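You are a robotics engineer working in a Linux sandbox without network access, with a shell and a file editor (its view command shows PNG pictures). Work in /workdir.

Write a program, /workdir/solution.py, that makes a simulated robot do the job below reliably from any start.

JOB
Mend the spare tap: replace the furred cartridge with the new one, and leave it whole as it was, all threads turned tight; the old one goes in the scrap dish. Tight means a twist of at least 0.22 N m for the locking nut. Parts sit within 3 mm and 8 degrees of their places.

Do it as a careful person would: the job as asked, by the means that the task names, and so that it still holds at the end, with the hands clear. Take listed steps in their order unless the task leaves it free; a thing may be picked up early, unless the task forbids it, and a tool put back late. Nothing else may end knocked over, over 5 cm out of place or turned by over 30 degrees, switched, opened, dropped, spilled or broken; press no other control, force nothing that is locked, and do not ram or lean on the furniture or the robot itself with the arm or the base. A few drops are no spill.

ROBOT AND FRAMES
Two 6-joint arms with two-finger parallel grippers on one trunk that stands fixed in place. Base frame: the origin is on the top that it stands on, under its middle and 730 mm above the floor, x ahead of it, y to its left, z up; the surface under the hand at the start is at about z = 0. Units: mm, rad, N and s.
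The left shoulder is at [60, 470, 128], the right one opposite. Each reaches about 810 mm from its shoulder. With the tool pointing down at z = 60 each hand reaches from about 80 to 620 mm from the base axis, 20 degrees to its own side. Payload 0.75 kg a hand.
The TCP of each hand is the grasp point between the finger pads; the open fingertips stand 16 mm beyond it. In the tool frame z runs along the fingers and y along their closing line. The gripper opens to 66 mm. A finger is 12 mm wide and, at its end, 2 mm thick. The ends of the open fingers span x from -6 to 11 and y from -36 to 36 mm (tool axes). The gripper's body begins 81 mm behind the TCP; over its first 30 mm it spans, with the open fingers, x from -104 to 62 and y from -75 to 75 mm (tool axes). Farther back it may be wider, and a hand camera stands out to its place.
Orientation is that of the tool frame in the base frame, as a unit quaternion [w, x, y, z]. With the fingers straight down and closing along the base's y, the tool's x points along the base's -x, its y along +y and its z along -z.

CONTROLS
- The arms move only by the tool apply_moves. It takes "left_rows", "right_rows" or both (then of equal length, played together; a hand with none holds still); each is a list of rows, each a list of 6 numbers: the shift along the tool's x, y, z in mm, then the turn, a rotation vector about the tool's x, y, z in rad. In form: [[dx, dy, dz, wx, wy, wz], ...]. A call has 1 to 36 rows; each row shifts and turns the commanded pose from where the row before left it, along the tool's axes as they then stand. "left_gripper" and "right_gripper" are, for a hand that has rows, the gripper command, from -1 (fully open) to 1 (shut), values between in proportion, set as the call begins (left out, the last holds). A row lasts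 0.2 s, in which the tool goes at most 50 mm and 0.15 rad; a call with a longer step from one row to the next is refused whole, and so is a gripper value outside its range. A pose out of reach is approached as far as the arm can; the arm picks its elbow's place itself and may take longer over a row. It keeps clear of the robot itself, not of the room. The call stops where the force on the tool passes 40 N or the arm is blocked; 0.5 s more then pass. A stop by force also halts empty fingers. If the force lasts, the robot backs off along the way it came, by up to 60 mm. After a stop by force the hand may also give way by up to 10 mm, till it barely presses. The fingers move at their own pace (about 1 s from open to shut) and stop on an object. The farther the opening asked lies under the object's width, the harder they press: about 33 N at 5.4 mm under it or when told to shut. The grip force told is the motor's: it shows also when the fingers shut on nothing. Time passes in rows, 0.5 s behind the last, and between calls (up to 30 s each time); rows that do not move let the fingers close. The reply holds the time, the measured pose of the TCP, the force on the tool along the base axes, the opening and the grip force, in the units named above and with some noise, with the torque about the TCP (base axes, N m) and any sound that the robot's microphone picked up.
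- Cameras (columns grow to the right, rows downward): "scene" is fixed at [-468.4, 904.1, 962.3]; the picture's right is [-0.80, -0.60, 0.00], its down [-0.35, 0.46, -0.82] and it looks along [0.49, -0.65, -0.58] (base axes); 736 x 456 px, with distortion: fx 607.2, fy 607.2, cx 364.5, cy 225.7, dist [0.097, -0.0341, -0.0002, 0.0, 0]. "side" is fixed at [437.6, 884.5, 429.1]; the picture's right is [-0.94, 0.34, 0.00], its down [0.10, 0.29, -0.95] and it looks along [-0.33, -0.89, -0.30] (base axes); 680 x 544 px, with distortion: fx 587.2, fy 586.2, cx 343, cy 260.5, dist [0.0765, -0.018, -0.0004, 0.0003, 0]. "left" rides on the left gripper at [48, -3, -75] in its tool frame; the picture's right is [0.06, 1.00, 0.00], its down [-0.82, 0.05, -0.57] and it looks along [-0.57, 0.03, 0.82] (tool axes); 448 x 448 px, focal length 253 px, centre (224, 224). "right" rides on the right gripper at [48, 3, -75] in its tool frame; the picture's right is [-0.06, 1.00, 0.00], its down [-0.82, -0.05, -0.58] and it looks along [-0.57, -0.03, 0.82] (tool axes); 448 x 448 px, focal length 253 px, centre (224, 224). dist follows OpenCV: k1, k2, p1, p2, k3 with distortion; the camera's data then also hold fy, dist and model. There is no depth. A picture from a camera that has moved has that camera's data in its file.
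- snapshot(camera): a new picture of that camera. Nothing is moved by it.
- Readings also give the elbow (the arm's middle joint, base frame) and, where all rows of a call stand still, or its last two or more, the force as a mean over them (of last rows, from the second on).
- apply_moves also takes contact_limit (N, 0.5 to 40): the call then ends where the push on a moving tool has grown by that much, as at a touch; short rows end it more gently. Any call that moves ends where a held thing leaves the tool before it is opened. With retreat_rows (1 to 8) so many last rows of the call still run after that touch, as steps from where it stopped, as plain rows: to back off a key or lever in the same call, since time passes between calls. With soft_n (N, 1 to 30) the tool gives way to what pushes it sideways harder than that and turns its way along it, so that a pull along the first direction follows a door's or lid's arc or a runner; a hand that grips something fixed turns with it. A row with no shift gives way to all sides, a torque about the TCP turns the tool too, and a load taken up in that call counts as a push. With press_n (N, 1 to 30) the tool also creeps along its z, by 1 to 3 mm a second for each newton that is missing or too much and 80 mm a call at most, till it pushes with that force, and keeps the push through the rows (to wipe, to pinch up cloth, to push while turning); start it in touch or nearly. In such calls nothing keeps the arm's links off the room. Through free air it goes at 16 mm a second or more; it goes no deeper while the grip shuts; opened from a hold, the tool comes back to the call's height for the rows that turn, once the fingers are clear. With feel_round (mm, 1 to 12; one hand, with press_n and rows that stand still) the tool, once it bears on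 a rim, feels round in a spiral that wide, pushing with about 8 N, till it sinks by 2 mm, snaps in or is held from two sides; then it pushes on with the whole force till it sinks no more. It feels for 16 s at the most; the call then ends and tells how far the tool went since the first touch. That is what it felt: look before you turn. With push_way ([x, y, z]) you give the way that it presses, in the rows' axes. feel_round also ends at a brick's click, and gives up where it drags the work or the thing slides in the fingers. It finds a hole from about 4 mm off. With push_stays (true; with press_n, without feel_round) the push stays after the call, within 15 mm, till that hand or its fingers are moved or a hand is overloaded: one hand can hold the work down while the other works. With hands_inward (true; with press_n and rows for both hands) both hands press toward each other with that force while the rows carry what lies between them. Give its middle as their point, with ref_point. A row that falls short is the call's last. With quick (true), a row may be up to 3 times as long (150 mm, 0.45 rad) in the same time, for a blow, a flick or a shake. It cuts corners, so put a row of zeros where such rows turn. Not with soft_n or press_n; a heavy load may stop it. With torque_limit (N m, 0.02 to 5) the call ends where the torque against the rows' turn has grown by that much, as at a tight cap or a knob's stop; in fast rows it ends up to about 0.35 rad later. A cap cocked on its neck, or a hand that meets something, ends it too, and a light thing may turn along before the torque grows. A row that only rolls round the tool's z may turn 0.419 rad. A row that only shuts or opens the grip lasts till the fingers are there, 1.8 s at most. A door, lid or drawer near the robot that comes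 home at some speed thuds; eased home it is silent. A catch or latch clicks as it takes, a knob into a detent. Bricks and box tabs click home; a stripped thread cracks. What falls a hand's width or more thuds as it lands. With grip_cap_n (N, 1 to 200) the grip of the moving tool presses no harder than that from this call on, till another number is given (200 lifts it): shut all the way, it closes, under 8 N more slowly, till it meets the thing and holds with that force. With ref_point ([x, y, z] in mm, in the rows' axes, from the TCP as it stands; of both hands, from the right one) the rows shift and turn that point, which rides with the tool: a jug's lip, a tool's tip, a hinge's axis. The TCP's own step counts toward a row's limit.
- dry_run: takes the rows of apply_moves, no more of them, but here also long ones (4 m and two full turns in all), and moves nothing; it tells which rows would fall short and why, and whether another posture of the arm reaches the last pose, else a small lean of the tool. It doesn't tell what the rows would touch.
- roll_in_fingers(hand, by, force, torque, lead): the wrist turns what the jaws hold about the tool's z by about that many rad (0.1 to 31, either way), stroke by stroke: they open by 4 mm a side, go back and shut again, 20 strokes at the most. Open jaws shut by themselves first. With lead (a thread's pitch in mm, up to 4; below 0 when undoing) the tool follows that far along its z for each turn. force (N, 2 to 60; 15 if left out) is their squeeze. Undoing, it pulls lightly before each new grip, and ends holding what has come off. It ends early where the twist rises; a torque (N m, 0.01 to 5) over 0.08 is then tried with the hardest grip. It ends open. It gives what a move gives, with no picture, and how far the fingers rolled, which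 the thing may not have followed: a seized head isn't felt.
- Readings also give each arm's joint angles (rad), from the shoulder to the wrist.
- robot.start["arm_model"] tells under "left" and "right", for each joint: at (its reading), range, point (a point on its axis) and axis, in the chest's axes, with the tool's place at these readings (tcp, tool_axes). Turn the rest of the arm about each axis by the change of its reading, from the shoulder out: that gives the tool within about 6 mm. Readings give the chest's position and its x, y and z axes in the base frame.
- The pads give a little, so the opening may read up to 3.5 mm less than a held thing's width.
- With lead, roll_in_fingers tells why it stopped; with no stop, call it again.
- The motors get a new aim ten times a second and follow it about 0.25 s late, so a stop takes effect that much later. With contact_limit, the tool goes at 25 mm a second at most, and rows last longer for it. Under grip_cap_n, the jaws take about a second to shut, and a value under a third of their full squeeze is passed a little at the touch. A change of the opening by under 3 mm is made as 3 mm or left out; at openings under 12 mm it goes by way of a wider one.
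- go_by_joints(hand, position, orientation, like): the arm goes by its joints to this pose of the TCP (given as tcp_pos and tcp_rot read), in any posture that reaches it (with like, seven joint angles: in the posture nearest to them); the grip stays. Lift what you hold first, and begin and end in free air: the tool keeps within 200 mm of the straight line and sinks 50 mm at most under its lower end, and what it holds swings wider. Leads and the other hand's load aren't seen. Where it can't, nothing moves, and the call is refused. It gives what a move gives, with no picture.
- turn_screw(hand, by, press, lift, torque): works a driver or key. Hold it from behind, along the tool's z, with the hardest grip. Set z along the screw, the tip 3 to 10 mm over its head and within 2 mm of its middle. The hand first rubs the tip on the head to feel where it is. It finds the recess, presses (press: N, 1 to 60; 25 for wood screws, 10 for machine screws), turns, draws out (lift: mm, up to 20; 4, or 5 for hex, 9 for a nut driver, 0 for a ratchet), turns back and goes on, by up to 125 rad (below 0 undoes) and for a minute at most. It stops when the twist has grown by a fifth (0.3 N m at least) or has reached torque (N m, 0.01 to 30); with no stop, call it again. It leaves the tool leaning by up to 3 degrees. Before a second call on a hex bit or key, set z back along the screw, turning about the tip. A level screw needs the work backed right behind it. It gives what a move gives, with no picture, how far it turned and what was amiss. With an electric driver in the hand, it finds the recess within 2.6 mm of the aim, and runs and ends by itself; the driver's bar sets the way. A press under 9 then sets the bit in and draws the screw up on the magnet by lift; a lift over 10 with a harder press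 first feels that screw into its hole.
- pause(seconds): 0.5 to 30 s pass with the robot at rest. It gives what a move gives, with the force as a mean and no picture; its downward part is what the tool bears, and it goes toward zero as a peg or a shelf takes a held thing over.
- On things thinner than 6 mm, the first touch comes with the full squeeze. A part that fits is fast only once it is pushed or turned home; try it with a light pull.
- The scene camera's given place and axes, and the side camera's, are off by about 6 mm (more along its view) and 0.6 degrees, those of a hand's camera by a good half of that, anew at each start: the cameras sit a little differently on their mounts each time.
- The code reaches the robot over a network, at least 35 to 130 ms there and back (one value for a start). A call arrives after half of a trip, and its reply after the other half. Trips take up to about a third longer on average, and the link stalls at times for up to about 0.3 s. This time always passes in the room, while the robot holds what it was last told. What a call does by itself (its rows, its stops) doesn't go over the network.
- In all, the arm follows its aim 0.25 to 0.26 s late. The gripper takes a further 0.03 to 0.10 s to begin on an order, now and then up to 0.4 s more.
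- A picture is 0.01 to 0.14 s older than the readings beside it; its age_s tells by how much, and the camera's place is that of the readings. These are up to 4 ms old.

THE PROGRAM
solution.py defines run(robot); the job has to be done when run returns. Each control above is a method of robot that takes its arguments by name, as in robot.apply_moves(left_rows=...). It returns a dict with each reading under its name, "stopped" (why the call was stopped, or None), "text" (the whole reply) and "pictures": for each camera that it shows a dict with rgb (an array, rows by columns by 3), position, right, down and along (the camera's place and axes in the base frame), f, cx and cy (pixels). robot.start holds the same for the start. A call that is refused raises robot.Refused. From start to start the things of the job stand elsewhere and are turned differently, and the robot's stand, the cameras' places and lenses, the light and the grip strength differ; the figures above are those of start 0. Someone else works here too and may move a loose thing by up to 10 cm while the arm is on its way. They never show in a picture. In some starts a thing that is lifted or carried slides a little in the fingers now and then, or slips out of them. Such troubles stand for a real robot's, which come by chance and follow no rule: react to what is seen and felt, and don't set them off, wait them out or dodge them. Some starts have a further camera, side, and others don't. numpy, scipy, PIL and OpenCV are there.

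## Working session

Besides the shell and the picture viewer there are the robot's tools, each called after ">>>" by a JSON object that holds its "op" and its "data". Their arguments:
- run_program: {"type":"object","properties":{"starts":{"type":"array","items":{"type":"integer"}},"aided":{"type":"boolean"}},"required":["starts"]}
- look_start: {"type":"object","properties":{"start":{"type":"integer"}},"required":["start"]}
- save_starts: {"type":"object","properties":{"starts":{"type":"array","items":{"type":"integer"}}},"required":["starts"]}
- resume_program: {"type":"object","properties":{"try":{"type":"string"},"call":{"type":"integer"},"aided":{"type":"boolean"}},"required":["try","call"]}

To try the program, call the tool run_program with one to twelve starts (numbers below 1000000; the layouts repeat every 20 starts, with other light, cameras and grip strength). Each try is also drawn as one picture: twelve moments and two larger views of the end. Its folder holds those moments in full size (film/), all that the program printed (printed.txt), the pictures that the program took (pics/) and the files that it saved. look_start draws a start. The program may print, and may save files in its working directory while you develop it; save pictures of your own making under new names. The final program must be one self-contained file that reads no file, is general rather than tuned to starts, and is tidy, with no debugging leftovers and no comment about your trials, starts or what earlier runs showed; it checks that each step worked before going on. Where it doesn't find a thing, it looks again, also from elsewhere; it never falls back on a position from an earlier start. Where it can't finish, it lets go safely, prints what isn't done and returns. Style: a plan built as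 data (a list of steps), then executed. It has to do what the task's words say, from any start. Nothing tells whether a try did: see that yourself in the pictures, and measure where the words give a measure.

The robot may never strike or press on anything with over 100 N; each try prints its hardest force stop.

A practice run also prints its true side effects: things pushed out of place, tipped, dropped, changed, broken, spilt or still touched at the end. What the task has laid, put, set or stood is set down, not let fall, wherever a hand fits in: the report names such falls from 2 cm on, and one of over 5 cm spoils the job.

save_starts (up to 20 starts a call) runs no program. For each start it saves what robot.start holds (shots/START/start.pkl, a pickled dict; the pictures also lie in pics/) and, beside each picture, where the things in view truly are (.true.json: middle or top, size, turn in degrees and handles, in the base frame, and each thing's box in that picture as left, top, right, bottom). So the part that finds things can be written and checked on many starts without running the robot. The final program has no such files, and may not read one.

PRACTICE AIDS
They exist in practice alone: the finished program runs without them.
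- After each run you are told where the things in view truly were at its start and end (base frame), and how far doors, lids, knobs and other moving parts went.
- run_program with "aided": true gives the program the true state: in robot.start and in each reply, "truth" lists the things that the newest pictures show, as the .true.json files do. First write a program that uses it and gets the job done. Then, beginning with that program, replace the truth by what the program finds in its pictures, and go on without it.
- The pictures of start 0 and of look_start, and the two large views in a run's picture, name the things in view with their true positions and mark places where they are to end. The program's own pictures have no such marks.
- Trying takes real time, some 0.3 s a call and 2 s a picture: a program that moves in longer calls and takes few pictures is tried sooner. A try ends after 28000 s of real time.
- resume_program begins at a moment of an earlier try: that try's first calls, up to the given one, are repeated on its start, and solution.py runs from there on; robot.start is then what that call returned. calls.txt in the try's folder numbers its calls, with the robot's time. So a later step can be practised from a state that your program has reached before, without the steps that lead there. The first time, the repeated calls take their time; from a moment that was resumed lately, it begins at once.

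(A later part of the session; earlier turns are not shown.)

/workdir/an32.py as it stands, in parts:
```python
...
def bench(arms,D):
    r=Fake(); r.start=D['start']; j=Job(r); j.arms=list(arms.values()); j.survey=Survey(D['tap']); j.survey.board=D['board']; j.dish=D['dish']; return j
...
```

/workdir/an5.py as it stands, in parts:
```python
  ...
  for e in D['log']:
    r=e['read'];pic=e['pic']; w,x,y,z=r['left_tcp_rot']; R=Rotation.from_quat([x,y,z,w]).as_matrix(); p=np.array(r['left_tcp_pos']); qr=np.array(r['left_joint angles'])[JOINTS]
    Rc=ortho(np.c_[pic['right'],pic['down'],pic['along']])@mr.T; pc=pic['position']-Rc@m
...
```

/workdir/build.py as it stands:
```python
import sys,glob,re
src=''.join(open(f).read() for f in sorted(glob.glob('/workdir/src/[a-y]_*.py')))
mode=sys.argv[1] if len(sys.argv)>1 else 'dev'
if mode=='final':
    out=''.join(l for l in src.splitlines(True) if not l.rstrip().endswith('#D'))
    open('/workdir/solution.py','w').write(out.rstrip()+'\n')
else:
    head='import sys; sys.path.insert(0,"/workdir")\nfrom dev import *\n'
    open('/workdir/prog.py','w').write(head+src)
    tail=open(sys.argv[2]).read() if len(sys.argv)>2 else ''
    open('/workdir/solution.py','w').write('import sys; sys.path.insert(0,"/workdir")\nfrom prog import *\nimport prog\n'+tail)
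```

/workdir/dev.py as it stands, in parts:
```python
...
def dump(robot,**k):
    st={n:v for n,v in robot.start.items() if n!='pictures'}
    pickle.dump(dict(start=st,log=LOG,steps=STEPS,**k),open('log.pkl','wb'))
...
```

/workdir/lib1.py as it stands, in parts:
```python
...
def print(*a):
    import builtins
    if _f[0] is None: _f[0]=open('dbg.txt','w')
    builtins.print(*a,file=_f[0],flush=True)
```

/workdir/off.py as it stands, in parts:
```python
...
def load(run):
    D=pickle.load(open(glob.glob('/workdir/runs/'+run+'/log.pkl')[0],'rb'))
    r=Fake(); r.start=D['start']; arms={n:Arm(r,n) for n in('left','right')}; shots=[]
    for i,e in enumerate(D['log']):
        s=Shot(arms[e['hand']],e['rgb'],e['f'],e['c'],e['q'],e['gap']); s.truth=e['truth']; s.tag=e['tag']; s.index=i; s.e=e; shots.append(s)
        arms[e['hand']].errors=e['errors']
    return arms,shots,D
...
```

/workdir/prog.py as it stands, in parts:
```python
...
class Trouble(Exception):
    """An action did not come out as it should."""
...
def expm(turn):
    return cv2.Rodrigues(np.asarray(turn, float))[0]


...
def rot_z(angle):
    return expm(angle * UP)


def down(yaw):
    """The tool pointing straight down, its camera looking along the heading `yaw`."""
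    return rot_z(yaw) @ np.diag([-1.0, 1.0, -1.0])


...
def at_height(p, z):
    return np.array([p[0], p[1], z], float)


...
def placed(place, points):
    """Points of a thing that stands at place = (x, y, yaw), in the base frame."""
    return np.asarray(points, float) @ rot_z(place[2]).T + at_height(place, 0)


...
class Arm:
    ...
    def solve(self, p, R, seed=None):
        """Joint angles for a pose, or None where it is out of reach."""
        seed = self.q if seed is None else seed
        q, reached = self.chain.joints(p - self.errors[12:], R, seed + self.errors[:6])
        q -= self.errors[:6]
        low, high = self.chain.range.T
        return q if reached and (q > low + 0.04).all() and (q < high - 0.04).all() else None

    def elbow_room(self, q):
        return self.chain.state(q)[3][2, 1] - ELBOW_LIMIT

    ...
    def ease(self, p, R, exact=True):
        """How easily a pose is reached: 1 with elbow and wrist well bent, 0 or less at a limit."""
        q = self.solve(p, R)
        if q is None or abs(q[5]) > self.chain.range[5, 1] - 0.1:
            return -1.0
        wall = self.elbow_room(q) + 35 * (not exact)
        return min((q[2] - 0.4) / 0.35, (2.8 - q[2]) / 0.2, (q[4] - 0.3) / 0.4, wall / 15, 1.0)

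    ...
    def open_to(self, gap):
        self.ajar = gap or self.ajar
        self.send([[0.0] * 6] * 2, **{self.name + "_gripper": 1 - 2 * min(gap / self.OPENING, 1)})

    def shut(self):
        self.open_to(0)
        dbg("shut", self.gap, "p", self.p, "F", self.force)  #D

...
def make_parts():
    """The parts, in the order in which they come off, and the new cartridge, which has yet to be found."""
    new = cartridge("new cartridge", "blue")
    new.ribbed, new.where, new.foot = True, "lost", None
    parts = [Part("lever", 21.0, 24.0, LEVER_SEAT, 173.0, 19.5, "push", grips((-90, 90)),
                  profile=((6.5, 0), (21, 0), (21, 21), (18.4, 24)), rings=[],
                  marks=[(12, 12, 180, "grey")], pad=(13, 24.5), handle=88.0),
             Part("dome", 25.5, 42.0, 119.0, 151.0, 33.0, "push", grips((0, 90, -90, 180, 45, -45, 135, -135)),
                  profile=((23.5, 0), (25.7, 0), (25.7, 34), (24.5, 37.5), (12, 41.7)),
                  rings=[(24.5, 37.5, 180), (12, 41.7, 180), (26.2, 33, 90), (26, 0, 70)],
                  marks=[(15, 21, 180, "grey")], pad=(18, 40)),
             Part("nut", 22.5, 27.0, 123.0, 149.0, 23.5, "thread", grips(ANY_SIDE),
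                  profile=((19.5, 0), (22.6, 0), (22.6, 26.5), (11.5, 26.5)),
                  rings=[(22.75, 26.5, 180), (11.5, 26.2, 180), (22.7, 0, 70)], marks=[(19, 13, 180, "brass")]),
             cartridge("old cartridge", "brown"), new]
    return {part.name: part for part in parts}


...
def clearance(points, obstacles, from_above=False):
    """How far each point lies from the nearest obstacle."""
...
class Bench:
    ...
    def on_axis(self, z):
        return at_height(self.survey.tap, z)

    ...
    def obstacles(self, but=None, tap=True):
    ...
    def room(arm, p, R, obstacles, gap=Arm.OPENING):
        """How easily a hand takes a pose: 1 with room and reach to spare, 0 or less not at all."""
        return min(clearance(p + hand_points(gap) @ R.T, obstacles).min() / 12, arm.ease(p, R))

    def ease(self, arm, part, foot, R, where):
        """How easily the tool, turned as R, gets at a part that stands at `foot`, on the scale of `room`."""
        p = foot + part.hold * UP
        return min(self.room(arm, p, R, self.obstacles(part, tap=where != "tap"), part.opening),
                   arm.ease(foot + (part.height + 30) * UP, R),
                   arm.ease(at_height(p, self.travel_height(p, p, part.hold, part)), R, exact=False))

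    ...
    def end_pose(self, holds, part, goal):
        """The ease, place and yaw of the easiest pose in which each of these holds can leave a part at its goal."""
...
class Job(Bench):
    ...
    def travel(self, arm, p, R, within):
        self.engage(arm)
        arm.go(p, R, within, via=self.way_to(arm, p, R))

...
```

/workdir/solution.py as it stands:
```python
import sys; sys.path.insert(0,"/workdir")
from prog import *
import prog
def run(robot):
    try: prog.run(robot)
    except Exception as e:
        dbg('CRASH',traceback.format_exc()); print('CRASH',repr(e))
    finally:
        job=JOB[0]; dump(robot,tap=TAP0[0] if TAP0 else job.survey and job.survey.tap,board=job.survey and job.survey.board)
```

>>> {"op": "run_program", "data": {"starts": [70,71,72,73], "aided": true}}

```text
start 70: the program ran to its end; ended at 726 s after 319 calls; force stops 0; side effects: none; picture: runs/027_start70/film.png
truly, at the start (base frame, mm): new cartridge middle [290.0, -80.0, 46.0], turned 173.0 degrees; dome cover middle [195.0, -55.0, 140.0], turned -90.0 degrees; tap lever middle [195.0, -21.0, 173.0], turned -90.0 degrees; scrap dish top [160.0, -279.0, 19.0], turned -64.0 degrees; scrap dish middle [160.0, -279.0, 26.0], turned -64.0 degrees; tap body middle [195.0, -29.0, 73.0], turned -90.0 degrees; tap board middle [245.0, -45.0, 8.0], turned -90.0 degrees
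truly, at the end (base frame, mm): new cartridge middle [194.0, -56.0, 142.0], turned -90.0 degrees; dome cover middle [195.0, -55.0, 140.0], turned -90.0 degrees; tap lever middle [195.0, -22.0, 173.0], turned -90.0 degrees; furred cartridge middle [165.0, -280.0, 50.0], turned 89.0 degrees; scrap dish top [160.0, -279.0, 19.0], turned -64.0 degrees; scrap dish middle [160.0, -279.0, 26.0], turned -64.0 degrees; spare tap leaflet middle [513.0, 141.0, 133.0], turned -86.0 degrees; tap body middle [195.0, -29.0, 73.0], turned -90.0 degrees
The tap is mended.

start 71: the program ran to its end; ended at 635 s after 318 calls; force stops 0; side effects: none; picture: runs/027_start71/film.png
truly, at the start (base frame, mm): new cartridge middle [237.0, -22.0, 46.0], turned -95.0 degrees; dome cover middle [145.0, 45.0, 140.0], turned -90.0 degrees; tap lever middle [145.0, 79.0, 173.0], turned -90.0 degrees; scrap dish top [138.0, -146.0, 19.0], turned -84.0 degrees; tap body middle [145.0, 71.0, 73.0], turned -90.0 degrees; spare tap leaflet middle [437.0, 267.0, 133.0], turned -89.0 degrees; tap board middle [195.0, 55.0, 8.0], turned -90.0 degrees; scrap dish middle [138.0, -146.0, 26.0], turned -84.0 degrees
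truly, at the end (base frame, mm): new cartridge middle [144.0, 45.0, 142.0], turned -90.0 degrees; dome cover middle [145.0, 45.0, 140.0], turned -89.0 degrees; tap lever middle [145.0, 79.0, 173.0], turned -90.0 degrees; furred cartridge middle [141.0, -144.0, 50.0], turned -90.0 degrees; scrap dish top [138.0, -146.0, 19.0], turned -84.0 degrees; spare tap leaflet middle [437.0, 267.0, 133.0], turned -89.0 degrees; scrap dish middle [138.0, -146.0, 26.0], turned -84.0 degrees
The tap is mended.

start 72: the program ran to its end; ended at 687 s after 328 calls; force stops 0; side effects: none; picture: runs/027_start72/film.png
truly, at the start (base frame, mm): new cartridge middle [147.0, -86.0, 46.0], turned -174.0 degrees; dome cover middle [195.0, 45.0, 140.0], turned -90.0 degrees; tap lever middle [195.0, 79.0, 173.0], turned -90.0 degrees; scrap dish top [195.0, -175.0, 19.0], turned -90.0 degrees; tap body middle [195.0, 71.0, 73.0], turned -90.0 degrees; scrap dish middle [195.0, -175.0, 26.0], turned -90.0 degrees; tap board middle [245.0, 55.0, 8.0], turned -90.0 degrees; spare tap leaflet middle [495.0, 334.0, 133.0], turned -93.0 degrees
truly, at the end (base frame, mm): new cartridge middle [193.0, 45.0, 142.0], turned -90.0 degrees; dome cover middle [195.0, 45.0, 140.0], turned -89.0 degrees; tap lever middle [195.0, 79.0, 173.0], turned -90.0 degrees; furred cartridge middle [198.0, -168.0, 50.0], turned -56.0 degrees; scrap dish top [195.0, -175.0, 19.0], turned -90.0 degrees; spare tap leaflet middle [495.0, 334.0, 133.0], turned -93.0 degrees; scrap dish middle [195.0, -175.0, 26.0], turned -90.0 degrees; tap body middle [195.0, 71.0, 73.0], turned -90.0 degrees; tap board middle [245.0, 55.0, 8.0], turned -90.0 degrees
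Trying to screw the locking nut on tight: stopped in row 6 (left hand): the held thing left the tool; the commanded pose is now the measured one.
The tap is mended.

start 73: the program ran to its end; ended at 599 s after 306 calls; force stops 0; side effects: none; picture: runs/027_start73/film.png
truly, at the start (base frame, mm): new cartridge middle [180.0, -89.0, 46.0], turned -110.0 degrees; dome cover middle [145.0, 45.0, 140.0], turned -90.0 degrees; tap lever middle [145.0, 79.0, 173.0], turned -90.0 degrees; scrap dish top [145.0, -175.0, 19.0], turned -90.0 degrees; tap body middle [145.0, 71.0, 73.0], turned -90.0 degrees; spare tap leaflet middle [461.0, 219.0, 133.0], turned -95.0 degrees; tap board middle [195.0, 55.0, 8.0], turned -90.0 degrees; scrap dish middle [145.0, -175.0, 26.0], turned -90.0 degrees
truly, at the end (base frame, mm): new cartridge middle [143.0, 45.0, 142.0], turned -89.0 degrees; dome cover middle [145.0, 45.0, 140.0], turned -90.0 degrees; tap lever middle [145.0, 79.0, 173.0], turned -90.0 degrees; furred cartridge middle [146.0, -174.0, 50.0], turned -58.0 degrees; scrap dish top [145.0, -175.0, 19.0], turned -90.0 degrees; spare tap leaflet middle [461.0, 219.0, 133.0], turned -95.0 degrees; scrap dish middle [145.0, -175.0, 26.0], turned -90.0 degrees; tap body middle [145.0, 71.0, 73.0], turned -90.0 degrees
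The tap is mended.
```

```bash
cd /workdir && cat > t_drop.py <<'EOF'
# dev only: lets chosen parts fall after they were picked, to exercise the recovery
import os
def install(robot):
    seed=int(abs(robot.start['left_tcp_pos'][0])*10+abs(robot.start['right_tcp_pos'][1])*10)
    rng=np.random.default_rng(seed)
    order=['lever','dome','nut','old cartridge','new cartridge']
    todo=set(rng.choice(order,NDROP,replace=False)) if not ONLY else set(ONLY)
    pick=Job.pick
    def dropping(job,arm,part,grip):
        pick(job,arm,part,grip)
        if part.name not in todo: return
        todo.discard(part.name)
        for _ in range(200):
            spot=placed(job.survey.board,[(rng.uniform(-90,70),np.sign(arm.shoulder[1])*rng.uniform(40,230),0)])[0]
            if clearance(spot[None],job.obstacles(part),True)[0]<45: continue
            tilt=rng.uniform(.6,1.0) if part.name!='lever' else rng.uniform(.9,1.3)
            R=expm(rot_z(rng.uniform(0,7))[:,0]*tilt)@arm.R
            p=at_height(spot,rng.uniform(110,170))
            if job.room(arm,p,R,job.obstacles(part))>.5 and arm.ease(at_height(p,240),R)>0: break
        else: return
        job.travel(arm,p,R,8); a=arm.ajar; arm.open_to(66); arm.shut(); arm.ajar=a
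        dbg('DROPPED',part.name,p); print('drop',part.name[:3],end='; ')
        raise Trouble('x')
    Job.pick=dropping
NDROP=2; ONLY=[]
def run(robot):
    install(robot)
    try: prog.run(robot)
    except Exception as e:
        dbg('CRASH',traceback.format_exc()); print('CRASH',repr(e))
    finally:
        job=JOB[0]; dump(robot,tap=TAP0[0] if TAP0 else job.survey and job.survey.tap,board=job.survey and job.survey.board,dish=job.dish)
EOF
python3 build.py dev t_drop.py && python3 -c "import solution"
```

```text
(no output)
```

>>> {"op": "run_program", "data": {"starts": [40,41,45,47,49,50], "aided": true}}

```text
start 40: the program ran to its end; ended at 807 s after 302 calls; force stops 0; side effects: none; picture: runs/028_start40/film.png
truly, at the start (base frame, mm): new cartridge middle [201.0, -84.0, 46.0], turned -9.0 degrees; dome cover middle [145.0, 45.0, 140.0], turned -90.0 degrees; tap lever middle [145.0, 79.0, 173.0], turned -90.0 degrees; scrap dish top [110.0, -175.0, 19.0], turned -8.0 degrees; tap body middle [145.0, 71.0, 73.0], turned -90.0 degrees; tap board middle [195.0, 55.0, 8.0], turned -90.0 degrees; spare tap leaflet middle [462.0, 232.0, 133.0], turned -92.0 degrees; scrap dish middle [110.0, -175.0, 26.0], turned -8.0 degrees
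truly, at the end (base frame, mm): new cartridge middle [199.0, -88.0, 46.0], turned -8.0 degrees; locking nut middle [142.0, 25.0, 141.0], turned 102.0 degrees; dome cover middle [253.0, -137.0, 36.0], turned 122.0 degrees; tap lever middle [116.0, 271.0, 27.0], turned 126.0 degrees; furred cartridge middle [141.0, 25.0, 142.0], turned -92.0 degrees; scrap dish top [109.0, -179.0, 19.0], turned -8.0 degrees; spare tap leaflet middle [462.0, 232.0, 133.0], turned -92.0 degrees; scrap dish middle [109.0, -179.0, 26.0], turned -8.0 degrees
drop lev; Trying to take the lever off: x.
drop dom; Trying to take the dome off: x.
Trying to take the dome off: the dome is not between the fingers.
Trying to unscrew the locking nut: stopped in row 9 (left hand): the held thing left the tool; the commanded pose is now the measured one.
Trying to unscrew the locking nut: the nut is not where it was.
Trying to unscrew the locking nut: the nut is not to be seen.
Trying to unscrew the locking nut: the nut is not to be seen.
Trying to unscrew the locking nut: the nut is not to be seen.
Not done: unscrew the locking nut; put the old cartridge in the scrap dish; fit the new cartridge; screw the locking nut on tight; press the dome on; press the lever on.

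start 41: the program ran to its end; ended at 923 s after 416 calls; force stops 0; side effects: none; picture: runs/028_start41/film.png
truly, at the start (base frame, mm): new cartridge middle [318.0, -114.0, 46.0], turned 57.0 degrees; dome cover middle [245.0, 45.0, 140.0], turned -90.0 degrees; tap lever middle [245.0, 79.0, 173.0], turned -90.0 degrees; scrap dish top [189.0, -161.0, 19.0], turned -99.0 degrees; tap body middle [245.0, 71.0, 73.0], turned -90.0 degrees; scrap dish middle [189.0, -161.0, 26.0], turned -99.0 degrees; tap board middle [295.0, 55.0, 8.0], turned -90.0 degrees; spare tap leaflet middle [551.0, 275.0, 133.0], turned -85.0 degrees
truly, at the end (base frame, mm): new cartridge middle [318.0, -114.0, 46.0], turned 57.0 degrees; dome cover middle [205.0, 224.0, 36.0], turned -90.0 degrees; tap lever middle [354.0, 197.0, 27.0], turned -90.0 degrees; furred cartridge middle [350.0, 41.0, 46.0], turned -30.0 degrees; scrap dish top [189.0, -161.0, 19.0], turned -99.0 degrees; spare tap leaflet middle [551.0, 275.0, 133.0], turned -85.0 degrees; scrap dish middle [189.0, -161.0, 26.0], turned -99.0 degrees; tap body middle [245.0, 71.0, 73.0], turned -90.0 degrees
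drop old; Trying to put the old cartridge in the scrap dish: x.
Trying to put the old cartridge in the scrap dish: the old cartridge does not get there.
Trying to put the old cartridge in the scrap dish: the old cartridge does not get there.
Trying to put the old cartridge in the scrap dish: the old cartridge does not get there.
Trying to put the old cartridge in the scrap dish: stopped in row 6 (left hand): the held thing left the tool; the commanded pose is now the measured one.
Not done: put the old cartridge in the scrap dish; fit the new cartridge; screw the locking nut on tight; press the dome on; press the lever on.

start 45: the program ran to its end; ended at 1365 s after 600 calls; force stops 0; side effects: none; picture: runs/028_start45/film.png
truly, at the start (base frame, mm): new cartridge middle [236.0, -99.0, 46.0], turned 166.0 degrees; dome cover middle [195.0, 45.0, 140.0], turned -90.0 degrees; tap lever middle [195.0, 79.0, 173.0], turned -90.0 degrees; scrap dish top [195.0, -175.0, 19.0], turned -90.0 degrees; tap body middle [195.0, 71.0, 73.0], turned -90.0 degrees; scrap dish middle [195.0, -175.0, 26.0], turned -90.0 degrees; tap board middle [245.0, 55.0, 8.0], turned -90.0 degrees; spare tap leaflet middle [519.0, 245.0, 133.0], turned -91.0 degrees
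truly, at the end (base frame, mm): new cartridge middle [194.0, 45.0, 142.0], turned -89.0 degrees; locking nut middle [201.0, -74.0, 29.0], turned 23.0 degrees; dome cover middle [305.0, 164.0, 36.0], turned -90.0 degrees; tap lever middle [307.0, -101.0, 27.0], turned -90.0 degrees; furred cartridge middle [196.0, -179.0, 50.0], turned -60.0 degrees; scrap dish top [195.0, -175.0, 19.0], turned -90.0 degrees; spare tap leaflet middle [519.0, 245.0, 133.0], turned -91.0 degrees; scrap dish middle [195.0, -175.0, 26.0], turned -90.0 degrees; tap body middle [195.0, 71.0, 73.0], turned -90.0 degrees; tap board middle [245.0, 55.0, 8.0], turned -90.0 degrees
drop lev; Trying to take the lever off: x.
drop nut; Trying to unscrew the locking nut: x.
Trying to screw the locking nut on tight: the nut does not get there.
Trying to screw the locking nut on tight: the nut does not get there.
Trying to screw the locking nut on tight: the nut does not get there.
Trying to screw the locking nut on tight: the nut does not get there.
Trying to screw the locking nut on tight: the nut does not get there.
Not done: screw the locking nut on tight; press the dome on; press the lever on.

start 47: the program ran to its end; ended at 760 s after 364 calls; force stops 0; side effects: none; picture: runs/028_start47/film.png
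truly, at the start (base frame, mm): new cartridge middle [140.0, -74.0, 46.0], turned 160.0 degrees; dome cover middle [195.0, 45.0, 140.0], turned -90.0 degrees; tap lever middle [195.0, 79.0, 173.0], turned -90.0 degrees; scrap dish top [195.0, -175.0, 19.0], turned -90.0 degrees; tap body middle [195.0, 71.0, 73.0], turned -90.0 degrees; scrap dish middle [195.0, -175.0, 26.0], turned -90.0 degrees; tap board middle [245.0, 55.0, 8.0], turned -90.0 degrees; spare tap leaflet middle [524.0, 318.0, 133.0], turned -88.0 degrees
truly, at the end (base frame, mm): new cartridge middle [194.0, 44.0, 142.0], turned -91.0 degrees; dome cover middle [195.0, 45.0, 140.0], turned -89.0 degrees; tap lever middle [195.0, 78.0, 173.0], turned -90.0 degrees; furred cartridge middle [196.0, -173.0, 50.0], turned -139.0 degrees; scrap dish top [194.0, -175.0, 19.0], turned -90.0 degrees; spare tap leaflet middle [524.0, 318.0, 133.0], turned -88.0 degrees; scrap dish middle [194.0, -175.0, 26.0], turned -90.0 degrees; tap body middle [195.0, 71.0, 73.0], turned -90.0 degrees
drop old; Trying to put the old cartridge in the scrap dish: x.
The tap is mended.

start 49: the program ran to its end; ended at 835 s after 265 calls; force stops 1, the hardest at 44 N; side effects: none; picture: runs/028_start49/film.png
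truly, at the start (base frame, mm): new cartridge middle [149.0, -172.0, 46.0], turned 40.0 degrees; dome cover middle [195.0, 45.0, 140.0], turned -90.0 degrees; tap lever middle [195.0, 79.0, 173.0], turned -90.0 degrees; scrap dish top [257.0, -115.0, 19.0], turned 177.0 degrees; tap body middle [195.0, 71.0, 73.0], turned -90.0 degrees; scrap dish middle [257.0, -115.0, 26.0], turned 177.0 degrees; tap board middle [245.0, 55.0, 8.0], turned -90.0 degrees; spare tap leaflet middle [509.0, 230.0, 133.0], turned -87.0 degrees
truly, at the end (base frame, mm): new cartridge middle [149.0, -172.0, 46.0], turned 40.0 degrees; locking nut middle [195.0, 45.0, 137.0], turned -90.0 degrees; dome cover middle [195.0, 45.0, 140.0], turned -90.0 degrees; tap lever middle [275.0, 332.0, 31.0], turned 24.0 degrees; furred cartridge middle [194.0, 45.0, 142.0], turned -90.0 degrees; scrap dish top [257.0, -115.0, 19.0], turned 177.0 degrees; spare tap leaflet middle [509.0, 230.0, 133.0], turned -87.0 degrees; scrap dish middle [257.0, -115.0, 26.0], turned 177.0 degrees; tap body middle [195.0, 71.0, 73.0], turned -90.0 degrees; tap board middle [245.0, 55.0, 8.0], turned -90.0 degrees
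drop lev; Trying to take the lever off: x.
Trying to take the lever off: stopped in row 36 (left hand): the force on the tool passed its limit at 44 N (the readings are from after the stop); the commanded pose is now the measured one.
Trying to take the lever off: the lever is not to be seen.
Trying to take the lever off: the lever is out of reach.
Trying to take the lever off: the lever is out of reach.
Not done: take the lever off; take the dome off; unscrew the locking nut; put the old cartridge in the scrap dish; fit the new cartridge; screw the locking nut on tight; press the dome on; press the lever on.

start 50: the program ran to its end; ended at 1490 s after 667 calls; force stops 0; side effects: none; picture: runs/028_start50/film.png
truly, at the start (base frame, mm): new cartridge middle [290.0, -79.0, 46.0], turned 173.0 degrees; dome cover middle [195.0, -55.0, 140.0], turned -90.0 degrees; tap lever middle [195.0, -21.0, 173.0], turned -90.0 degrees; scrap dish top [160.0, -279.0, 19.0], turned -64.0 degrees; scrap dish middle [160.0, -279.0, 26.0], turned -64.0 degrees; tap body middle [195.0, -29.0, 73.0], turned -90.0 degrees; tap board middle [245.0, -45.0, 8.0], turned -90.0 degrees
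truly, at the end (base frame, mm): new cartridge middle [194.0, -56.0, 142.0], turned -90.0 degrees; locking nut middle [195.0, -55.0, 137.0], turned 72.0 degrees; dome cover middle [305.0, 56.0, 36.0], turned -162.0 degrees; tap lever middle [313.0, -202.0, 27.0], turned -107.0 degrees; furred cartridge middle [163.0, -280.0, 50.0], turned 90.0 degrees; scrap dish top [160.0, -279.0, 19.0], turned -64.0 degrees; scrap dish middle [160.0, -279.0, 26.0], turned -64.0 degrees; spare tap leaflet middle [512.0, 141.0, 133.0], turned -86.0 degrees; tap body middle [195.0, -29.0, 73.0], turned -90.0 degrees
drop dom; Trying to take the dome off: x.
drop new; Trying to fit the new cartridge: x.
Trying to press the dome on: the dome does not get there.
Trying to press the dome on: the dome does not get there.
Trying to press the dome on: the dome does not get there.
Trying to press the dome on: the dome does not get there.
Trying to press the dome on: the dome does not get there.
Not done: press the dome on; press the lever on.
```

```bash
cd /workdir && for s in 40 41 45 47 49 50; do echo "#### $s"; grep -E "^(=====|DROPPED|FOUND|RETRIEVE|ROUTE|TROUBLE|any grip|meeting|offered|fetch|CRASH|ease)" runs/028_start$s/dbg.txt | sed -E "s/'name': '[a-z ]*', //; s/'(size|handles|box|foot_top_z)[^]]*\]+,?//g" | cut -c1-190 | awk '/DROPPED/{f=1} f' | head -32; done
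```

```text
#### 40
DROPPED lever [185.2 221.  156.4]
TROUBLE x [('bring', 1242), ('dropping', 26)] 66
===== take the lever off 71
FOUND lever board [ 96.9 296.6  15. ] [ 0.  0. 10.] {'centre': [119.0, 274.0, 27.0],  'yaw': 126.0, 'tilt': 0, }
===== take the dome off 82
ease 0.9592371585342848
ROUTE dome tap -> board left [-90.   0.] [250.7 158.   15. ] -1.007620685589838
DROPPED dome [208.  184.9 122.3]
TROUBLE x [('bring', 1242), ('dropping', 26)] 94
===== take the dome off 99
FOUND dome askew [160.6 214.1  47.7] [ 0.3 -2.5 -9.7] {'centre': [167.0, 222.0, 44.0],  'yaw': 169.0, 'tilt': 129, }
any grip 43 1.2999431776929076
RETRIEVE dome left tool z [  0.1   0.1 -10. ] lean on part 165.0
fetch 0.14 [-1.4 -1.3  6.5]
TROUBLE the dome is not between the fingers [('bring', 1238), ('retrieve', 1581), ('grip', 1519)] 122
===== take the dome off 127
FOUND dome askew [186.5 214.4  55. ] [ -0.1  -0.2 -10. ] {'centre': [190.0, 220.0, 36.0],  'yaw': 155.0, 'tilt': 180, }
any grip 67 1.299827897819668
RETRIEVE dome left tool z [ -0.1  -0.2 -10. ] lean on part 180.0
fetch 0.26 [0.2 0.6 0.2]
meeting 0.9476401224401702 [270.  21. 340.] [  0. -10.   0.]
offered [-1.8  0.2 -5.9] [-0.   0.7 -0. ]
===== unscrew the locking nut 164
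ease 0.9607782873607942
ROUTE nut tap -> board left [-0.  0.] [250.5 148.   15. ] -0.992168408081526
TROUBLE stopped in row 9 (left hand): the held thing left the tool; the commanded pose is now the measured one [('bring', 1242), ('dropping', 13), ('pick', 1505), ('unscrew', 1701), ('roll',
===== unscrew the locking nut 200
ease 0.9658848357271521
ROUTE nut tap -> board left [-0.  0.] [250.5 148.   15. ] -1.065594436925847
TROUBLE the nut is not where it was [('bring', 1242), ('dropping', 13), ('pick', 1497), ('sight_part', 1470)] 204
===== unscrew the locking nut 208
TROUBLE the nut is not to be seen [('bring', 1230), ('find_part', 1223)] 234
#### 41
DROPPED old cartridge [356.7 -42.6 153.1]
TROUBLE x [('bring', 1242), ('dropping', 26)] 133
===== put the old cartridge in the scrap dish 138
FOUND old cartridge askew [368.1 -16.   30.4] [-1.4  9.9  0.3] {'centre': [361.0, 18.0, 31.0],  'yaw': 9.0, 'tilt': 90, }
any grip 11 1.2681608840823952
RETRIEVE old cartridge right tool z [-1.9  2.6 -9.5] lean on part 105.0
fetch 0.18 [-2.3  0.  -6.2]
meeting 1.0 [270.  -24.6 321.1] [0.  7.9 6.1]
offered [ 1.1 -0.5  3.2] [ 0. -2. -0.]
ease 0
any grip 57 1.3
RETRIEVE old cartridge left tool z [  0.   0. -10.] lean on part 0.0
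fetch 0.22 [0.  0.6 1.5]
ease 0
any grip 57 1.3
RETRIEVE old cartridge left tool z [  0.   0. -10.] lean on part 0.0
fetch 0.22 [0.  0.  1.2]
ease 0
any grip 57 1.3
RETRIEVE old cartridge left tool z [  0.   0. -10.] lean on part 0.0
fetch 0.21 [-0.3  0.   2.9]
TROUBLE the old cartridge does not get there [('bring', 1252)] 238
===== put the old cartridge in the scrap dish 243
ease 0
any grip 57 1.3
RETRIEVE old cartridge left tool z [  0.   0. -10.] lean on part 0.0
fetch 0.23 [0.  0.2 1. ]
ease 0
any grip 57 1.3
RETRIEVE old cartridge left tool z [  0.   0. -10.] lean on part 0.0
fetch 0.23 [-0.7 -0.4  7.2]
ease 0
#### 45
DROPPED lever [277.7 241.1 132.6]
TROUBLE x [('bring', 1242), ('dropping', 26)] 58
===== take the lever off 63
FOUND lever askew [281.1 111.5  43.9] [-3.2  0.4 -9.5] {'centre': [265.0, 77.0, 37.0],  'yaw': 70.0, 'tilt': 159, }
any grip 14 1.168080923716976
RETRIEVE lever left tool z [-3.2  0.4 -9.5] lean on part 180.0
fetch 0.2 [0.  0.  0.4]
meeting 0.9476401224401702 [270.  12. 340.] [  0. -10.   0.]
offered [-1.9 -1.9 -2.2] [-0.   0.   5.5]
===== take the dome off 104
ease 0.9708751501470285
ROUTE dome tap -> board left [-90.   0.] [305.9 168.2  15. ] 0.4397281112226013
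===== unscrew the locking nut 124
ease 1.0
ROUTE nut tap -> board left [-0.  0.] [200.2 267.4  15. ] 0.38285822163418026
DROPPED nut [194.4 248.3 168.4]
TROUBLE x [('bring', 1242), ('dropping', 26)] 154
===== unscrew the locking nut 159
FOUND nut askew [211.6 160.5  49. ] [-0.  -3.4 -9.4] {'centre': [211.0, 153.0, 35.0],  'yaw': -81.0, 'tilt': 161, }
any grip 38 1.2204934660278475
RETRIEVE nut left tool z [-2.2 -4.7 -8.6] lean on part 165.0
fetch 0.32 [0.  0.4 0.4]
meeting 0.9476401224401702 [269.1  13.4 338.5] [ 0.7 -9.9  1.1]
offered [-1.7  2.7 -1.7] [-0.  1.  0.]
===== put the old cartridge in the scrap dish 203
ease 0.975
ROUTE old cartridge tap -> dish right [15. 15.] [ 198. -168.   19.] 30.31200587335846
===== fit the new cartridge 224
ease 0.995
ROUTE new cartridge board -> tap right [30. 15.] [196.8  48.  111. ] 0.48702811996630546
===== screw the locking nut on tight 259
ease 0
#### 47
DROPPED old cartridge [ 300.1 -176.7  133. ]
TROUBLE x [('bring', 1242), ('dropping', 26)] 129
===== put the old cartridge in the scrap dish 134
FOUND old cartridge askew [ 325.9 -250.4   27.8] [-9.6 -2.8  0.7] {'centre': [305.0, -253.0, 29.0],  'yaw': -74.0, 'tilt': 90, }
any grip 14 1.266774539247818
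RETRIEVE old cartridge right tool z [-3.3 -0.5 -9.4] lean on part 105.0
fetch 0.18 [-0.4  0.2 -1.3]
meeting 1.0 [270.  -24.6 321.1] [0.  7.9 6.1]
offered [3.8 0.7 0.7] [ 0.  -4.5  0. ]
ease 0.13409604300756772
ROUTE old cartridge board -> dish right [-0. 15.] [ 189. -174.   19.] -1.1687194663560614
===== fit the new cartridge 195
ease 0.98
ROUTE new cartridge board -> tap left [15. 15.] [192.4  39.6 111. ] -1.1687194663560614
===== screw the locking nut on tight 230
ease 1.0
ROUTE nut board -> tap left [-0.  0.] [191.8  39.  123. ] -1.2919777229708458
===== press the dome on 284
ease 1.0
ROUTE dome board -> tap left [-0.  0.] [193.   38.7 119. ] -1.2195645102593877
===== press the lever on 327
ease 0.99
ROUTE lever board -> tap left [90.  0.] [192.2  38.9 161. ] -1.0447554929839524
===== take the hands away 362
#### 49
DROPPED lever [239.7 226.2 167.6]
TROUBLE x [('bring', 1242), ('dropping', 26)] 56
===== take the lever off 62
TROUBLE stopped in row 36 (left hand): the force on the tool passed its limit at 44 N (the readings are from after the stop); the commanded pose is now the measured one [('bring', 1230), ('f
===== take the lever off 120
TROUBLE the lever is not to be seen [('bring', 1230), ('find_part', 1223)] 195
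===== take the lever off 200
FOUND lever askew [310.4 359.   36.4] [ 4.3 -9.  -0.1] {'centre': [275.0, 332.0, 31.0],  'yaw': 24.0, 'tilt': 90, }
TROUBLE the lever is out of reach [('bring', 1238), ('retrieve', 1566), ('any_grip', 1126)] 254
===== take the lever off 259
TROUBLE the lever is out of reach [('bring', 1238), ('retrieve', 1566), ('any_grip', 1126)] 259
===== take the hands away 263
#### 50
DROPPED dome [ 235.5 -189.   146.8]
TROUBLE x [('bring', 1242), ('dropping', 26)] 77
===== take the dome off 83
FOUND dome askew [ 292.9 -121.2   57. ] [ -0.4  -0.2 -10. ] {'centre': [296.0, -123.0, 36.0],  'yaw': -25.0, 'tilt': 180, }
any grip 50 1.2994860582629757
RETRIEVE dome right tool z [ -0.4  -0.2 -10. ] lean on part 180.0
fetch 0.31 [ 0.2  0.  -1.5]
meeting 0.9476401224401702 [270. -21. 340.] [-0. 10.  0.]
offered [-2.5 -2.4 -1.5] [0. 0. 0.]
===== unscrew the locking nut 122
ease 0.8181080868206834
ROUTE nut tap -> board right [30.  0.] [ 288.4 -303.1   15. ] 0.41613349185143045
===== put the old cartridge in the scrap dish 157
ease 0.9777536610288383
ROUTE old cartridge tap -> dish right [30. 15.] [ 159. -276.   19.] 180.47582838993756
===== fit the new cartridge 183
ease 0.94
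ROUTE new cartridge board -> tap right [-40.  15.] [191.8 -53.9 111. ] 0.4619643972540528
DROPPED new cartridge [ 238.3 -193.1  115.8]
TROUBLE x [('bring', 1242), ('dropping', 26)] 207
===== fit the new cartridge 212
FOUND new cartridge board [ 239.1 -169.7   15. ] [ 0.  0. 10.] {'centre': [242.0, -170.0, 46.0],  'yaw': -155.0, 'tilt': 0, }
ease 0.959961273939208
ROUTE new cartridge board -> tap right [-0. 15.] [191.8 -53.9 111. ] 0.4619643972540528
===== screw the locking nut on tight 267
ease 0.99
ROUTE nut board -> tap right [30.  0.] [190.9 -54.3 123. ] 0.3281332926236951
===== press the dome on 326
ease 0
any grip 80 1.3
RETRIEVE dome left tool z [  0.   0. -10.] lean on part 0.0
fetch 0.31 [ 1.3  0.  -1.5]
```

```bash
cd /workdir && awk '/===== screw the locking/{f=1} f' runs/028_start45/dbg.txt | cut -c1-200 | head -40; awk '/^offered/{n++} n==2' runs/028_start45/dbg.txt | cut -c1-200 | head -24
```

```text
===== screw the locking nut on tight 259
ease 0
any grip 102 1.3
RETRIEVE nut right tool z [  0.   0. -10.] lean on part 0.0
r t 623.4 lee 25 to [ 308.1 -201.3   91.2] e [ 1.1  1.3 -0.4] [-0.5 -0.4  0.3] F [ 4.4  4.2 -0.1] gap 57.4
r t 624.8 lee 20 to [ 308.1 -201.3   91.2] e [-0.1 -0.9 -0.7] [-0.   0.1  0. ] F [5.3 5.9 1.8] gap 57.4
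fetch 0.44 [ 0.   0.  -0.4]
r t 627.8 lee 25 to [ 308.1 -201.3   41.3] e [1.2 0.5 0.6] [ 0.   0.1 -0. ] F [ 2.3  1.4 -0.1] gap 57.4
r t 629.3 lee 20 to [ 308.1 -201.3   41.3] e [ 0.5 -0.4 -0.3] [ 0.   0.1 -0. ] F [-1.5 -0.8 -1. ] gap 57.4
shut 43.7 p [ 307.9 -200.7   41.6] F [2.  2.1 0.1]
r t 633.6 lee 25 to [ 308.1 -201.3   91.2] e [-1.7 -0.1  1.5] [ 0.1  0.  -0.1] F [ 2.3  1.3 -1.7] gap 43.7
r t 644.9 lee 25 to [202.5 -72.6  76.3] e [ 1.4 -0.6  0.2] [0.2 0.5 0. ] F [ 0.3  1.9 -1.7] gap 43.7
POSE 55 held nut | nut 0.45 [202.3 -72.2  48.7] err [ 0.2 -0.9 -0.3] yaw -112.8 tilt 0.6/1
in hand [ 1.2  0.1 -1.4] [0. 0. 0.]
r t 647.1 lee 25 to [201.4 -72.7  58.7] e [-1.6  0.3 -1.3] [ 0.1  0.4 -0. ] F [ 0.   0.2 -1. ] gap 43.7
lower 13 [ 1.  -0.6  0.4] [-0.9 -1.8 -2. ]
lower 6 [-0.1 -0.7 -0.4] [ 0.5 -1.8 -2.7]
lower 0 [ 0.4 -0.3  1.7] [-0.1  2.1  0.1]
r t 656.4 lee 25 to [202.1 -73.1  72. ] e [-1.4 -0.1  1.2] [0.1 0.2 0.1] F [4.9 9.6 0.1] gap 63.6
POSE 56 left nut | nut 0.63 [202.8 -73.1  15. ] err [-0.4 -0.7  0. ] yaw -112.8 tilt 0.0/0
ease 0
any grip 100 1.3
RETRIEVE nut right tool z [  0.   0. -10.] lean on part 0.0
r t 664.5 lee 25 to [202.8 -73.1  91.2] e [-0.3  0.9 -0.2] [ 0.   0.  -0.2] F [ 1.3  5.5 -0.9] gap 57.0
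fetch 0.39 [ 0.2  0.4 -0.2]
r t 667.4 lee 25 to [202.8 -73.1  41.3] e [ 0.   0.9 -2. ] [0.1 0.2 0.1] F [-3.  -9.6 -3.4] gap 57.0
r t 668.8 lee 20 to [202.8 -73.1  41.2] e [-1.2  0.   1.1] [ 0.1  0.1 -0.1] F [-1.7 -5.7 -2.7] gap 57.0
r t 670.2 lee 15 to [202.8 -73.1  41.2] e [-0.9 -0.7  0.8] [-0.1  0.1 -0.1] F [ 2.4  5.5 -0.7] gap 57.0
shut 44.0 p [204.9 -72.6  40.7] F [ 0.4  1.3 -0.8]
r t 674.4 lee 25 to [202.8 -73.1  91.2] e [-0.4 -1.1  1.3] [ 0.1  0.  -0. ] F [ 1.   4.8 -2.3] gap 44.0
r t 681.3 lee 25 to [202.5 -72.6  76.2] e [-0.7  0.8 -1.2] [-0.   0.1 -0.1] F [-1.3 -5.5 -4. ] gap 44.0
POSE 58 held nut | nut 0.44 [201.5 -72.9  52.3] err [-0.6 -0.6  0.3] yaw -112.7 tilt 1.2/0
in hand [-1.8  0.1  1. ] [-0.   1.2  0. ]
r t 683.5 lee 25 to [203.8 -72.7  56.3] e [-0.5  0.2  0.1] [ 0.  -0.   0.1] F [ 1.7  1.2 -2.5] gap 44.0
lower 12 [-0.3 -0.7  0.7] [-2.3 -5.8 -4.2]
lower 6 [-0.4 -0.3  0.2] [-0.6 -1.9 -3.1]
lower 0 [-0.7  0.2  2.4] [ 0.3 -0.2 -0.7]
r t 692.9 lee 25 to [203.2 -72.6  72. ] e [-0.1 -0.9 -1. ] [-0.2  0.  -0.1] F [ 0.8  2.2 -1.9] gap 64.0
POSE 59 left nut | nut 0.63 [202.1 -72.5  15. ] err [-0.1 -1.2  0. ] yaw -112.8 tilt 0.0/0
ease 0
offered [-1.7  2.7 -1.7] [-0.  1.  0.]
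r t 457.6 lee 25 to [268.7  -8.9 340.2] e [-0.7 -0.5 -0.3] [ 0.1 -0.2  0. ] F [ 0.  -0.6 -1.7] gap 64.0
shut 44.0 p [269.3  -8.3 340.9] F [ 0.7 -1.8 -0.4]
l t 462.9 lee 25 to [275.   72.2 349.6] e [ 2.1 -1.5 -5.1] [0.7 0.7 0.4] F [ 1.3 -1.6  1. ] gap 64.0
l t 469.7 lee 25 to [310. 390. 300.] e [-3.4 -1.   1.8] [ 0.6  0.3 -0.4] F [ 3.3 -0.8  0.1] gap 64.0
r t 482.0 lee 25 to [ 308.4 -201.8   73.5] e [ 2.4 -1.2  0.2] [-0.  -0.5 -0. ] F [-2.9 -4.7  0.2] gap 44.0
r t 483.4 lee 20 to [ 308.4 -201.8   73.5] e [-0.6 -0.4  0.2] [-0.   0.1 -0.2] F [ 2.4  1.8 -0.3] gap 44.0
POSE 40 held nut | nut 0.43 [ 308.3 -201.8   52.1] err [-1.6 -1.1  1.1] yaw -113.8 tilt 0.4/2
in hand [-0.6 -0.2  2.4] [-0.   0.5  0. ]
r t 485.6 lee 25 to [ 308.8 -201.6   52.1] e [ 0.1  0.7 -0.1] [-0.1 -0.1 -0. ] F [1.4 0.9 0.1] gap 44.0
lower 12 [-1.1  0.2  0. ] [-3.  -3.8  0.6]
lower 6 [-1.5 -0.7 -1.4] [-3.  -3.4 -0.5]
lower 0 [-0.9  0.1  2.1] [-1.9 -1.9  2.9]
r t 494.9 lee 25 to [ 308.6 -200.6   72. ] e [-1.3 -1.2 -0.4] [-0.1  0.1  0.1] F [ 2.3  2.9 -1.6] gap 63.6
POSE 41 left nut | nut 0.69 [ 308.1 -201.3   15. ] err [-0.8 -0.6  0. ] yaw -113.0 tilt 0.0/0
===== put the old cartridge in the scrap dish 203
ease 0.975
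ROUTE old cartridge tap -> dish right [15. 15.] [ 198. -168.   19.] 30.31200587335846
r t 502.0 lee 25 to [196.3  47.6 203. ] e [ 0.3  0.2 -1. ] [0.3 0.5 0.3] F [ -3.3 -20.4  -9.8] gap 48.8
follow 71 69 [0.4 0.5 0.2]
POSE 42 above old cartridge | old cartridge 0.47 [196.8  48.  111. ] err [0.5 0.4 0. ] yaw 0.2 tilt 0.0/0
tap [196.7  48.1   0.5] [  0.1  -0.1 111. ]
r t 504.7 lee 25 to [196.8  48.  152. ] e [ 0.1 -0.5  7.4] [ 0.5 -0.   0. ] F [ 3.1 14.8  3.6] gap 48.8
r t 506.1 lee 20 to [196.8  48.  152. ] e [ 0.  -0.4  1.6] [ 0.2 -0.1 -0.1] F [0.6 7.7 0.7] gap 48.8
```

```bash
cd /workdir && cat > an33.py <<'EOF'
from an32 import *
np.set_printoptions(precision=2)
for run,name,foot,goal,others in (('028_start45','nut',(202,-73),'tap',{'dome':(306,168),'lever':(307,-134),'old cartridge':(198,-172)}),('028_start41','old cartridge',(352,41),'dish',{}),('028_start50','dome',(302,57),'tap',{})):
    arms,shots,D=load(run); b=bench(arms,D)
    for a in arms.values():
        a.q=[s for s in D['steps'] if s['hand']==a.name][-1]['q']; print(a.name,a.q)
    for p in b.parts.values(): p.where='lost'
    for n,f in {name:foot,**others}.items(): p=b.parts[n]; p.where='board'; p.foot=at_height(f,15); p.R=np.eye(3)
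    p=b.parts[name]
    for a in arms.values():
        print(run,a.name,'first',np.array([b.ease(a,p,p.foot,g,'board') for g in p.grips]))
        print(run,a.name,'last ',np.array([b.end_pose([(a,g)],p,goal)[0] for g in p.grips]))
        for z in (40,80,150,220):
            q=a.solve(at_height(foot,z),down(0)); q2=a.solve(b.on_axis(z+100),down(0)); print(z,q,None if q is None else a.elbow_room(q).round(),q2,None if q2 is None else a.elbow_room(q2).round())
EOF
python3 an33.py
```

```text
left [ 0.31 -0.28  1.64  0.03  1.78  0.34]
right [ 0.29 -0.31  1.66 -0.    1.8   0.3 ]
028_start45 left first [-1. -1. -1. -1. -1. -1. -1. -1. -1. -1.]
028_start45 left last  [1 1 1 1 1 1 1 1 1 1]
40 [1.31 0.85 0.86 0.04 1.42 1.35] 714.0 [1.26 0.31 1.44 0.04 1.37 1.29] 828.0
80 [1.31 0.83 0.76 0.04 1.54 1.35] 717.0 [1.26 0.3  1.33 0.04 1.5  1.29] 833.0
150 [1.31 0.91 0.38 0.04 1.84 1.35] 706.0 [1.26 0.31 1.07 0.04 1.74 1.29] 829.0
220 None None [1.26 0.44 0.63 0.04 2.06 1.29] 798.0
028_start45 right first [ 0.88  0.5  -0.01 -0.96  1.   -0.79  1.   -0.96 -0.25  0.88]
028_start45 right last  [0.71 0.71 0.72 0.71 0.72 0.71 0.72 0.71 0.72 0.72]
40 [ 1.24  0.36  1.73 -0.02  1.05  1.25] 182.0 [ 1.32  0.68  0.84 -0.02  1.62  1.33] 257.0
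80 [ 1.24  0.3   1.68 -0.02  1.17  1.25] 167.0 [ 1.32  0.71  0.65 -0.02  1.78  1.33] 263.0
150 [ 1.24  0.23  1.53 -0.02  1.38  1.25] 149.0 None None
220 [ 1.24  0.21  1.33 -0.02  1.6   1.25] 144.0 None None
left [ 0.28 -0.32  1.65 -0.01  1.81  0.31]
right [ 0.3  -0.3   1.61  0.03  1.81  0.31]
028_start41 left first [-1.07 -1.07 -1.17 -1.21 -0.29 -1.07 -1.07  0.72 -0.06 -0.04  0.5   0.5   0.5   0.5 ]
028_start41 left last  [0 0 0 0 0 0 0 0 0 0 0 0 0 0]
40 [ 0.97  0.66  1.21 -0.03  1.3   0.99] 778.0 [ 1.16  0.39  1.32 -0.03  1.45  1.17] 815.0
80 [ 0.97  0.63  1.14 -0.03  1.41  0.99] 785.0 [ 1.16  0.38  1.21 -0.03  1.58  1.17] 817.0
150 [ 0.97  0.6   0.94 -0.03  1.62  0.99] 789.0 [ 1.16  0.42  0.92 -0.03  1.84  1.17] 809.0
220 [ 0.97  0.68  0.56 -0.03  1.92  0.99] 775.0 None None
028_start41 right first [-1.07 -1.07 -1.17 -1.21 -1.   -1.07 -1.07 -1.   -1.   -1.   -1.   -1.   -1.   -1.  ]
028_start41 right last  [0.99 0.87 1.   0.97 0.92 1.   1.   0.92 1.   0.97 0.99 0.92 1.   1.  ]
40 [1.05 1.05 0.46 0.03 1.64 1.06] 281.0 [1.21 0.75 0.7  0.03 1.7  1.23] 262.0
80 None None [1.21 0.82 0.42 0.03 1.9  1.23] 274.0
150 None None None None
220 None None None None
left [ 0.3  -0.28  1.61  0.02  1.81  0.27]
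right [ 0.3  -0.3   1.63 -0.02  1.81  0.32]
028_start50 left first [1.   1.   0.75 0.8  1.   1.   1.   1.  ]
028_start50 left last  [0 0 0 0 0 0 0 0]
40 [1.02 0.55 1.41 0.02 1.21 1.  ] 793.0 [1.3  0.73 0.75 0.02 1.69 1.28] 734.0
80 [1.02 0.5  1.35 0.02 1.32 1.  ] 802.0 [1.3  0.79 0.51 0.02 1.87 1.28] 724.0
150 [1.02 0.46 1.19 0.02 1.52 1.  ] 812.0 None None
220 [1.02 0.47 0.93 0.02 1.77 1.  ] 809.0 None None
028_start50 right first [-1. -1. -1. -1. -1. -1. -1. -1.]
028_start50 right last  [1 1 1 1 1 1 1 1]
40 [ 1.14  0.97  0.63 -0.02  1.54  1.16] 285.0 [ 1.26  0.29  1.47 -0.02  1.38  1.28] 167.0
80 [ 1.14  0.98  0.47 -0.02  1.69  1.16] 287.0 [ 1.26  0.27  1.36 -0.02  1.51  1.28] 162.0
150 None None [ 1.26  0.29  1.11 -0.02  1.75  1.28] 166.0
220 None None [ 1.26  0.4   0.69 -0.02  2.06  1.28] 193.0
```

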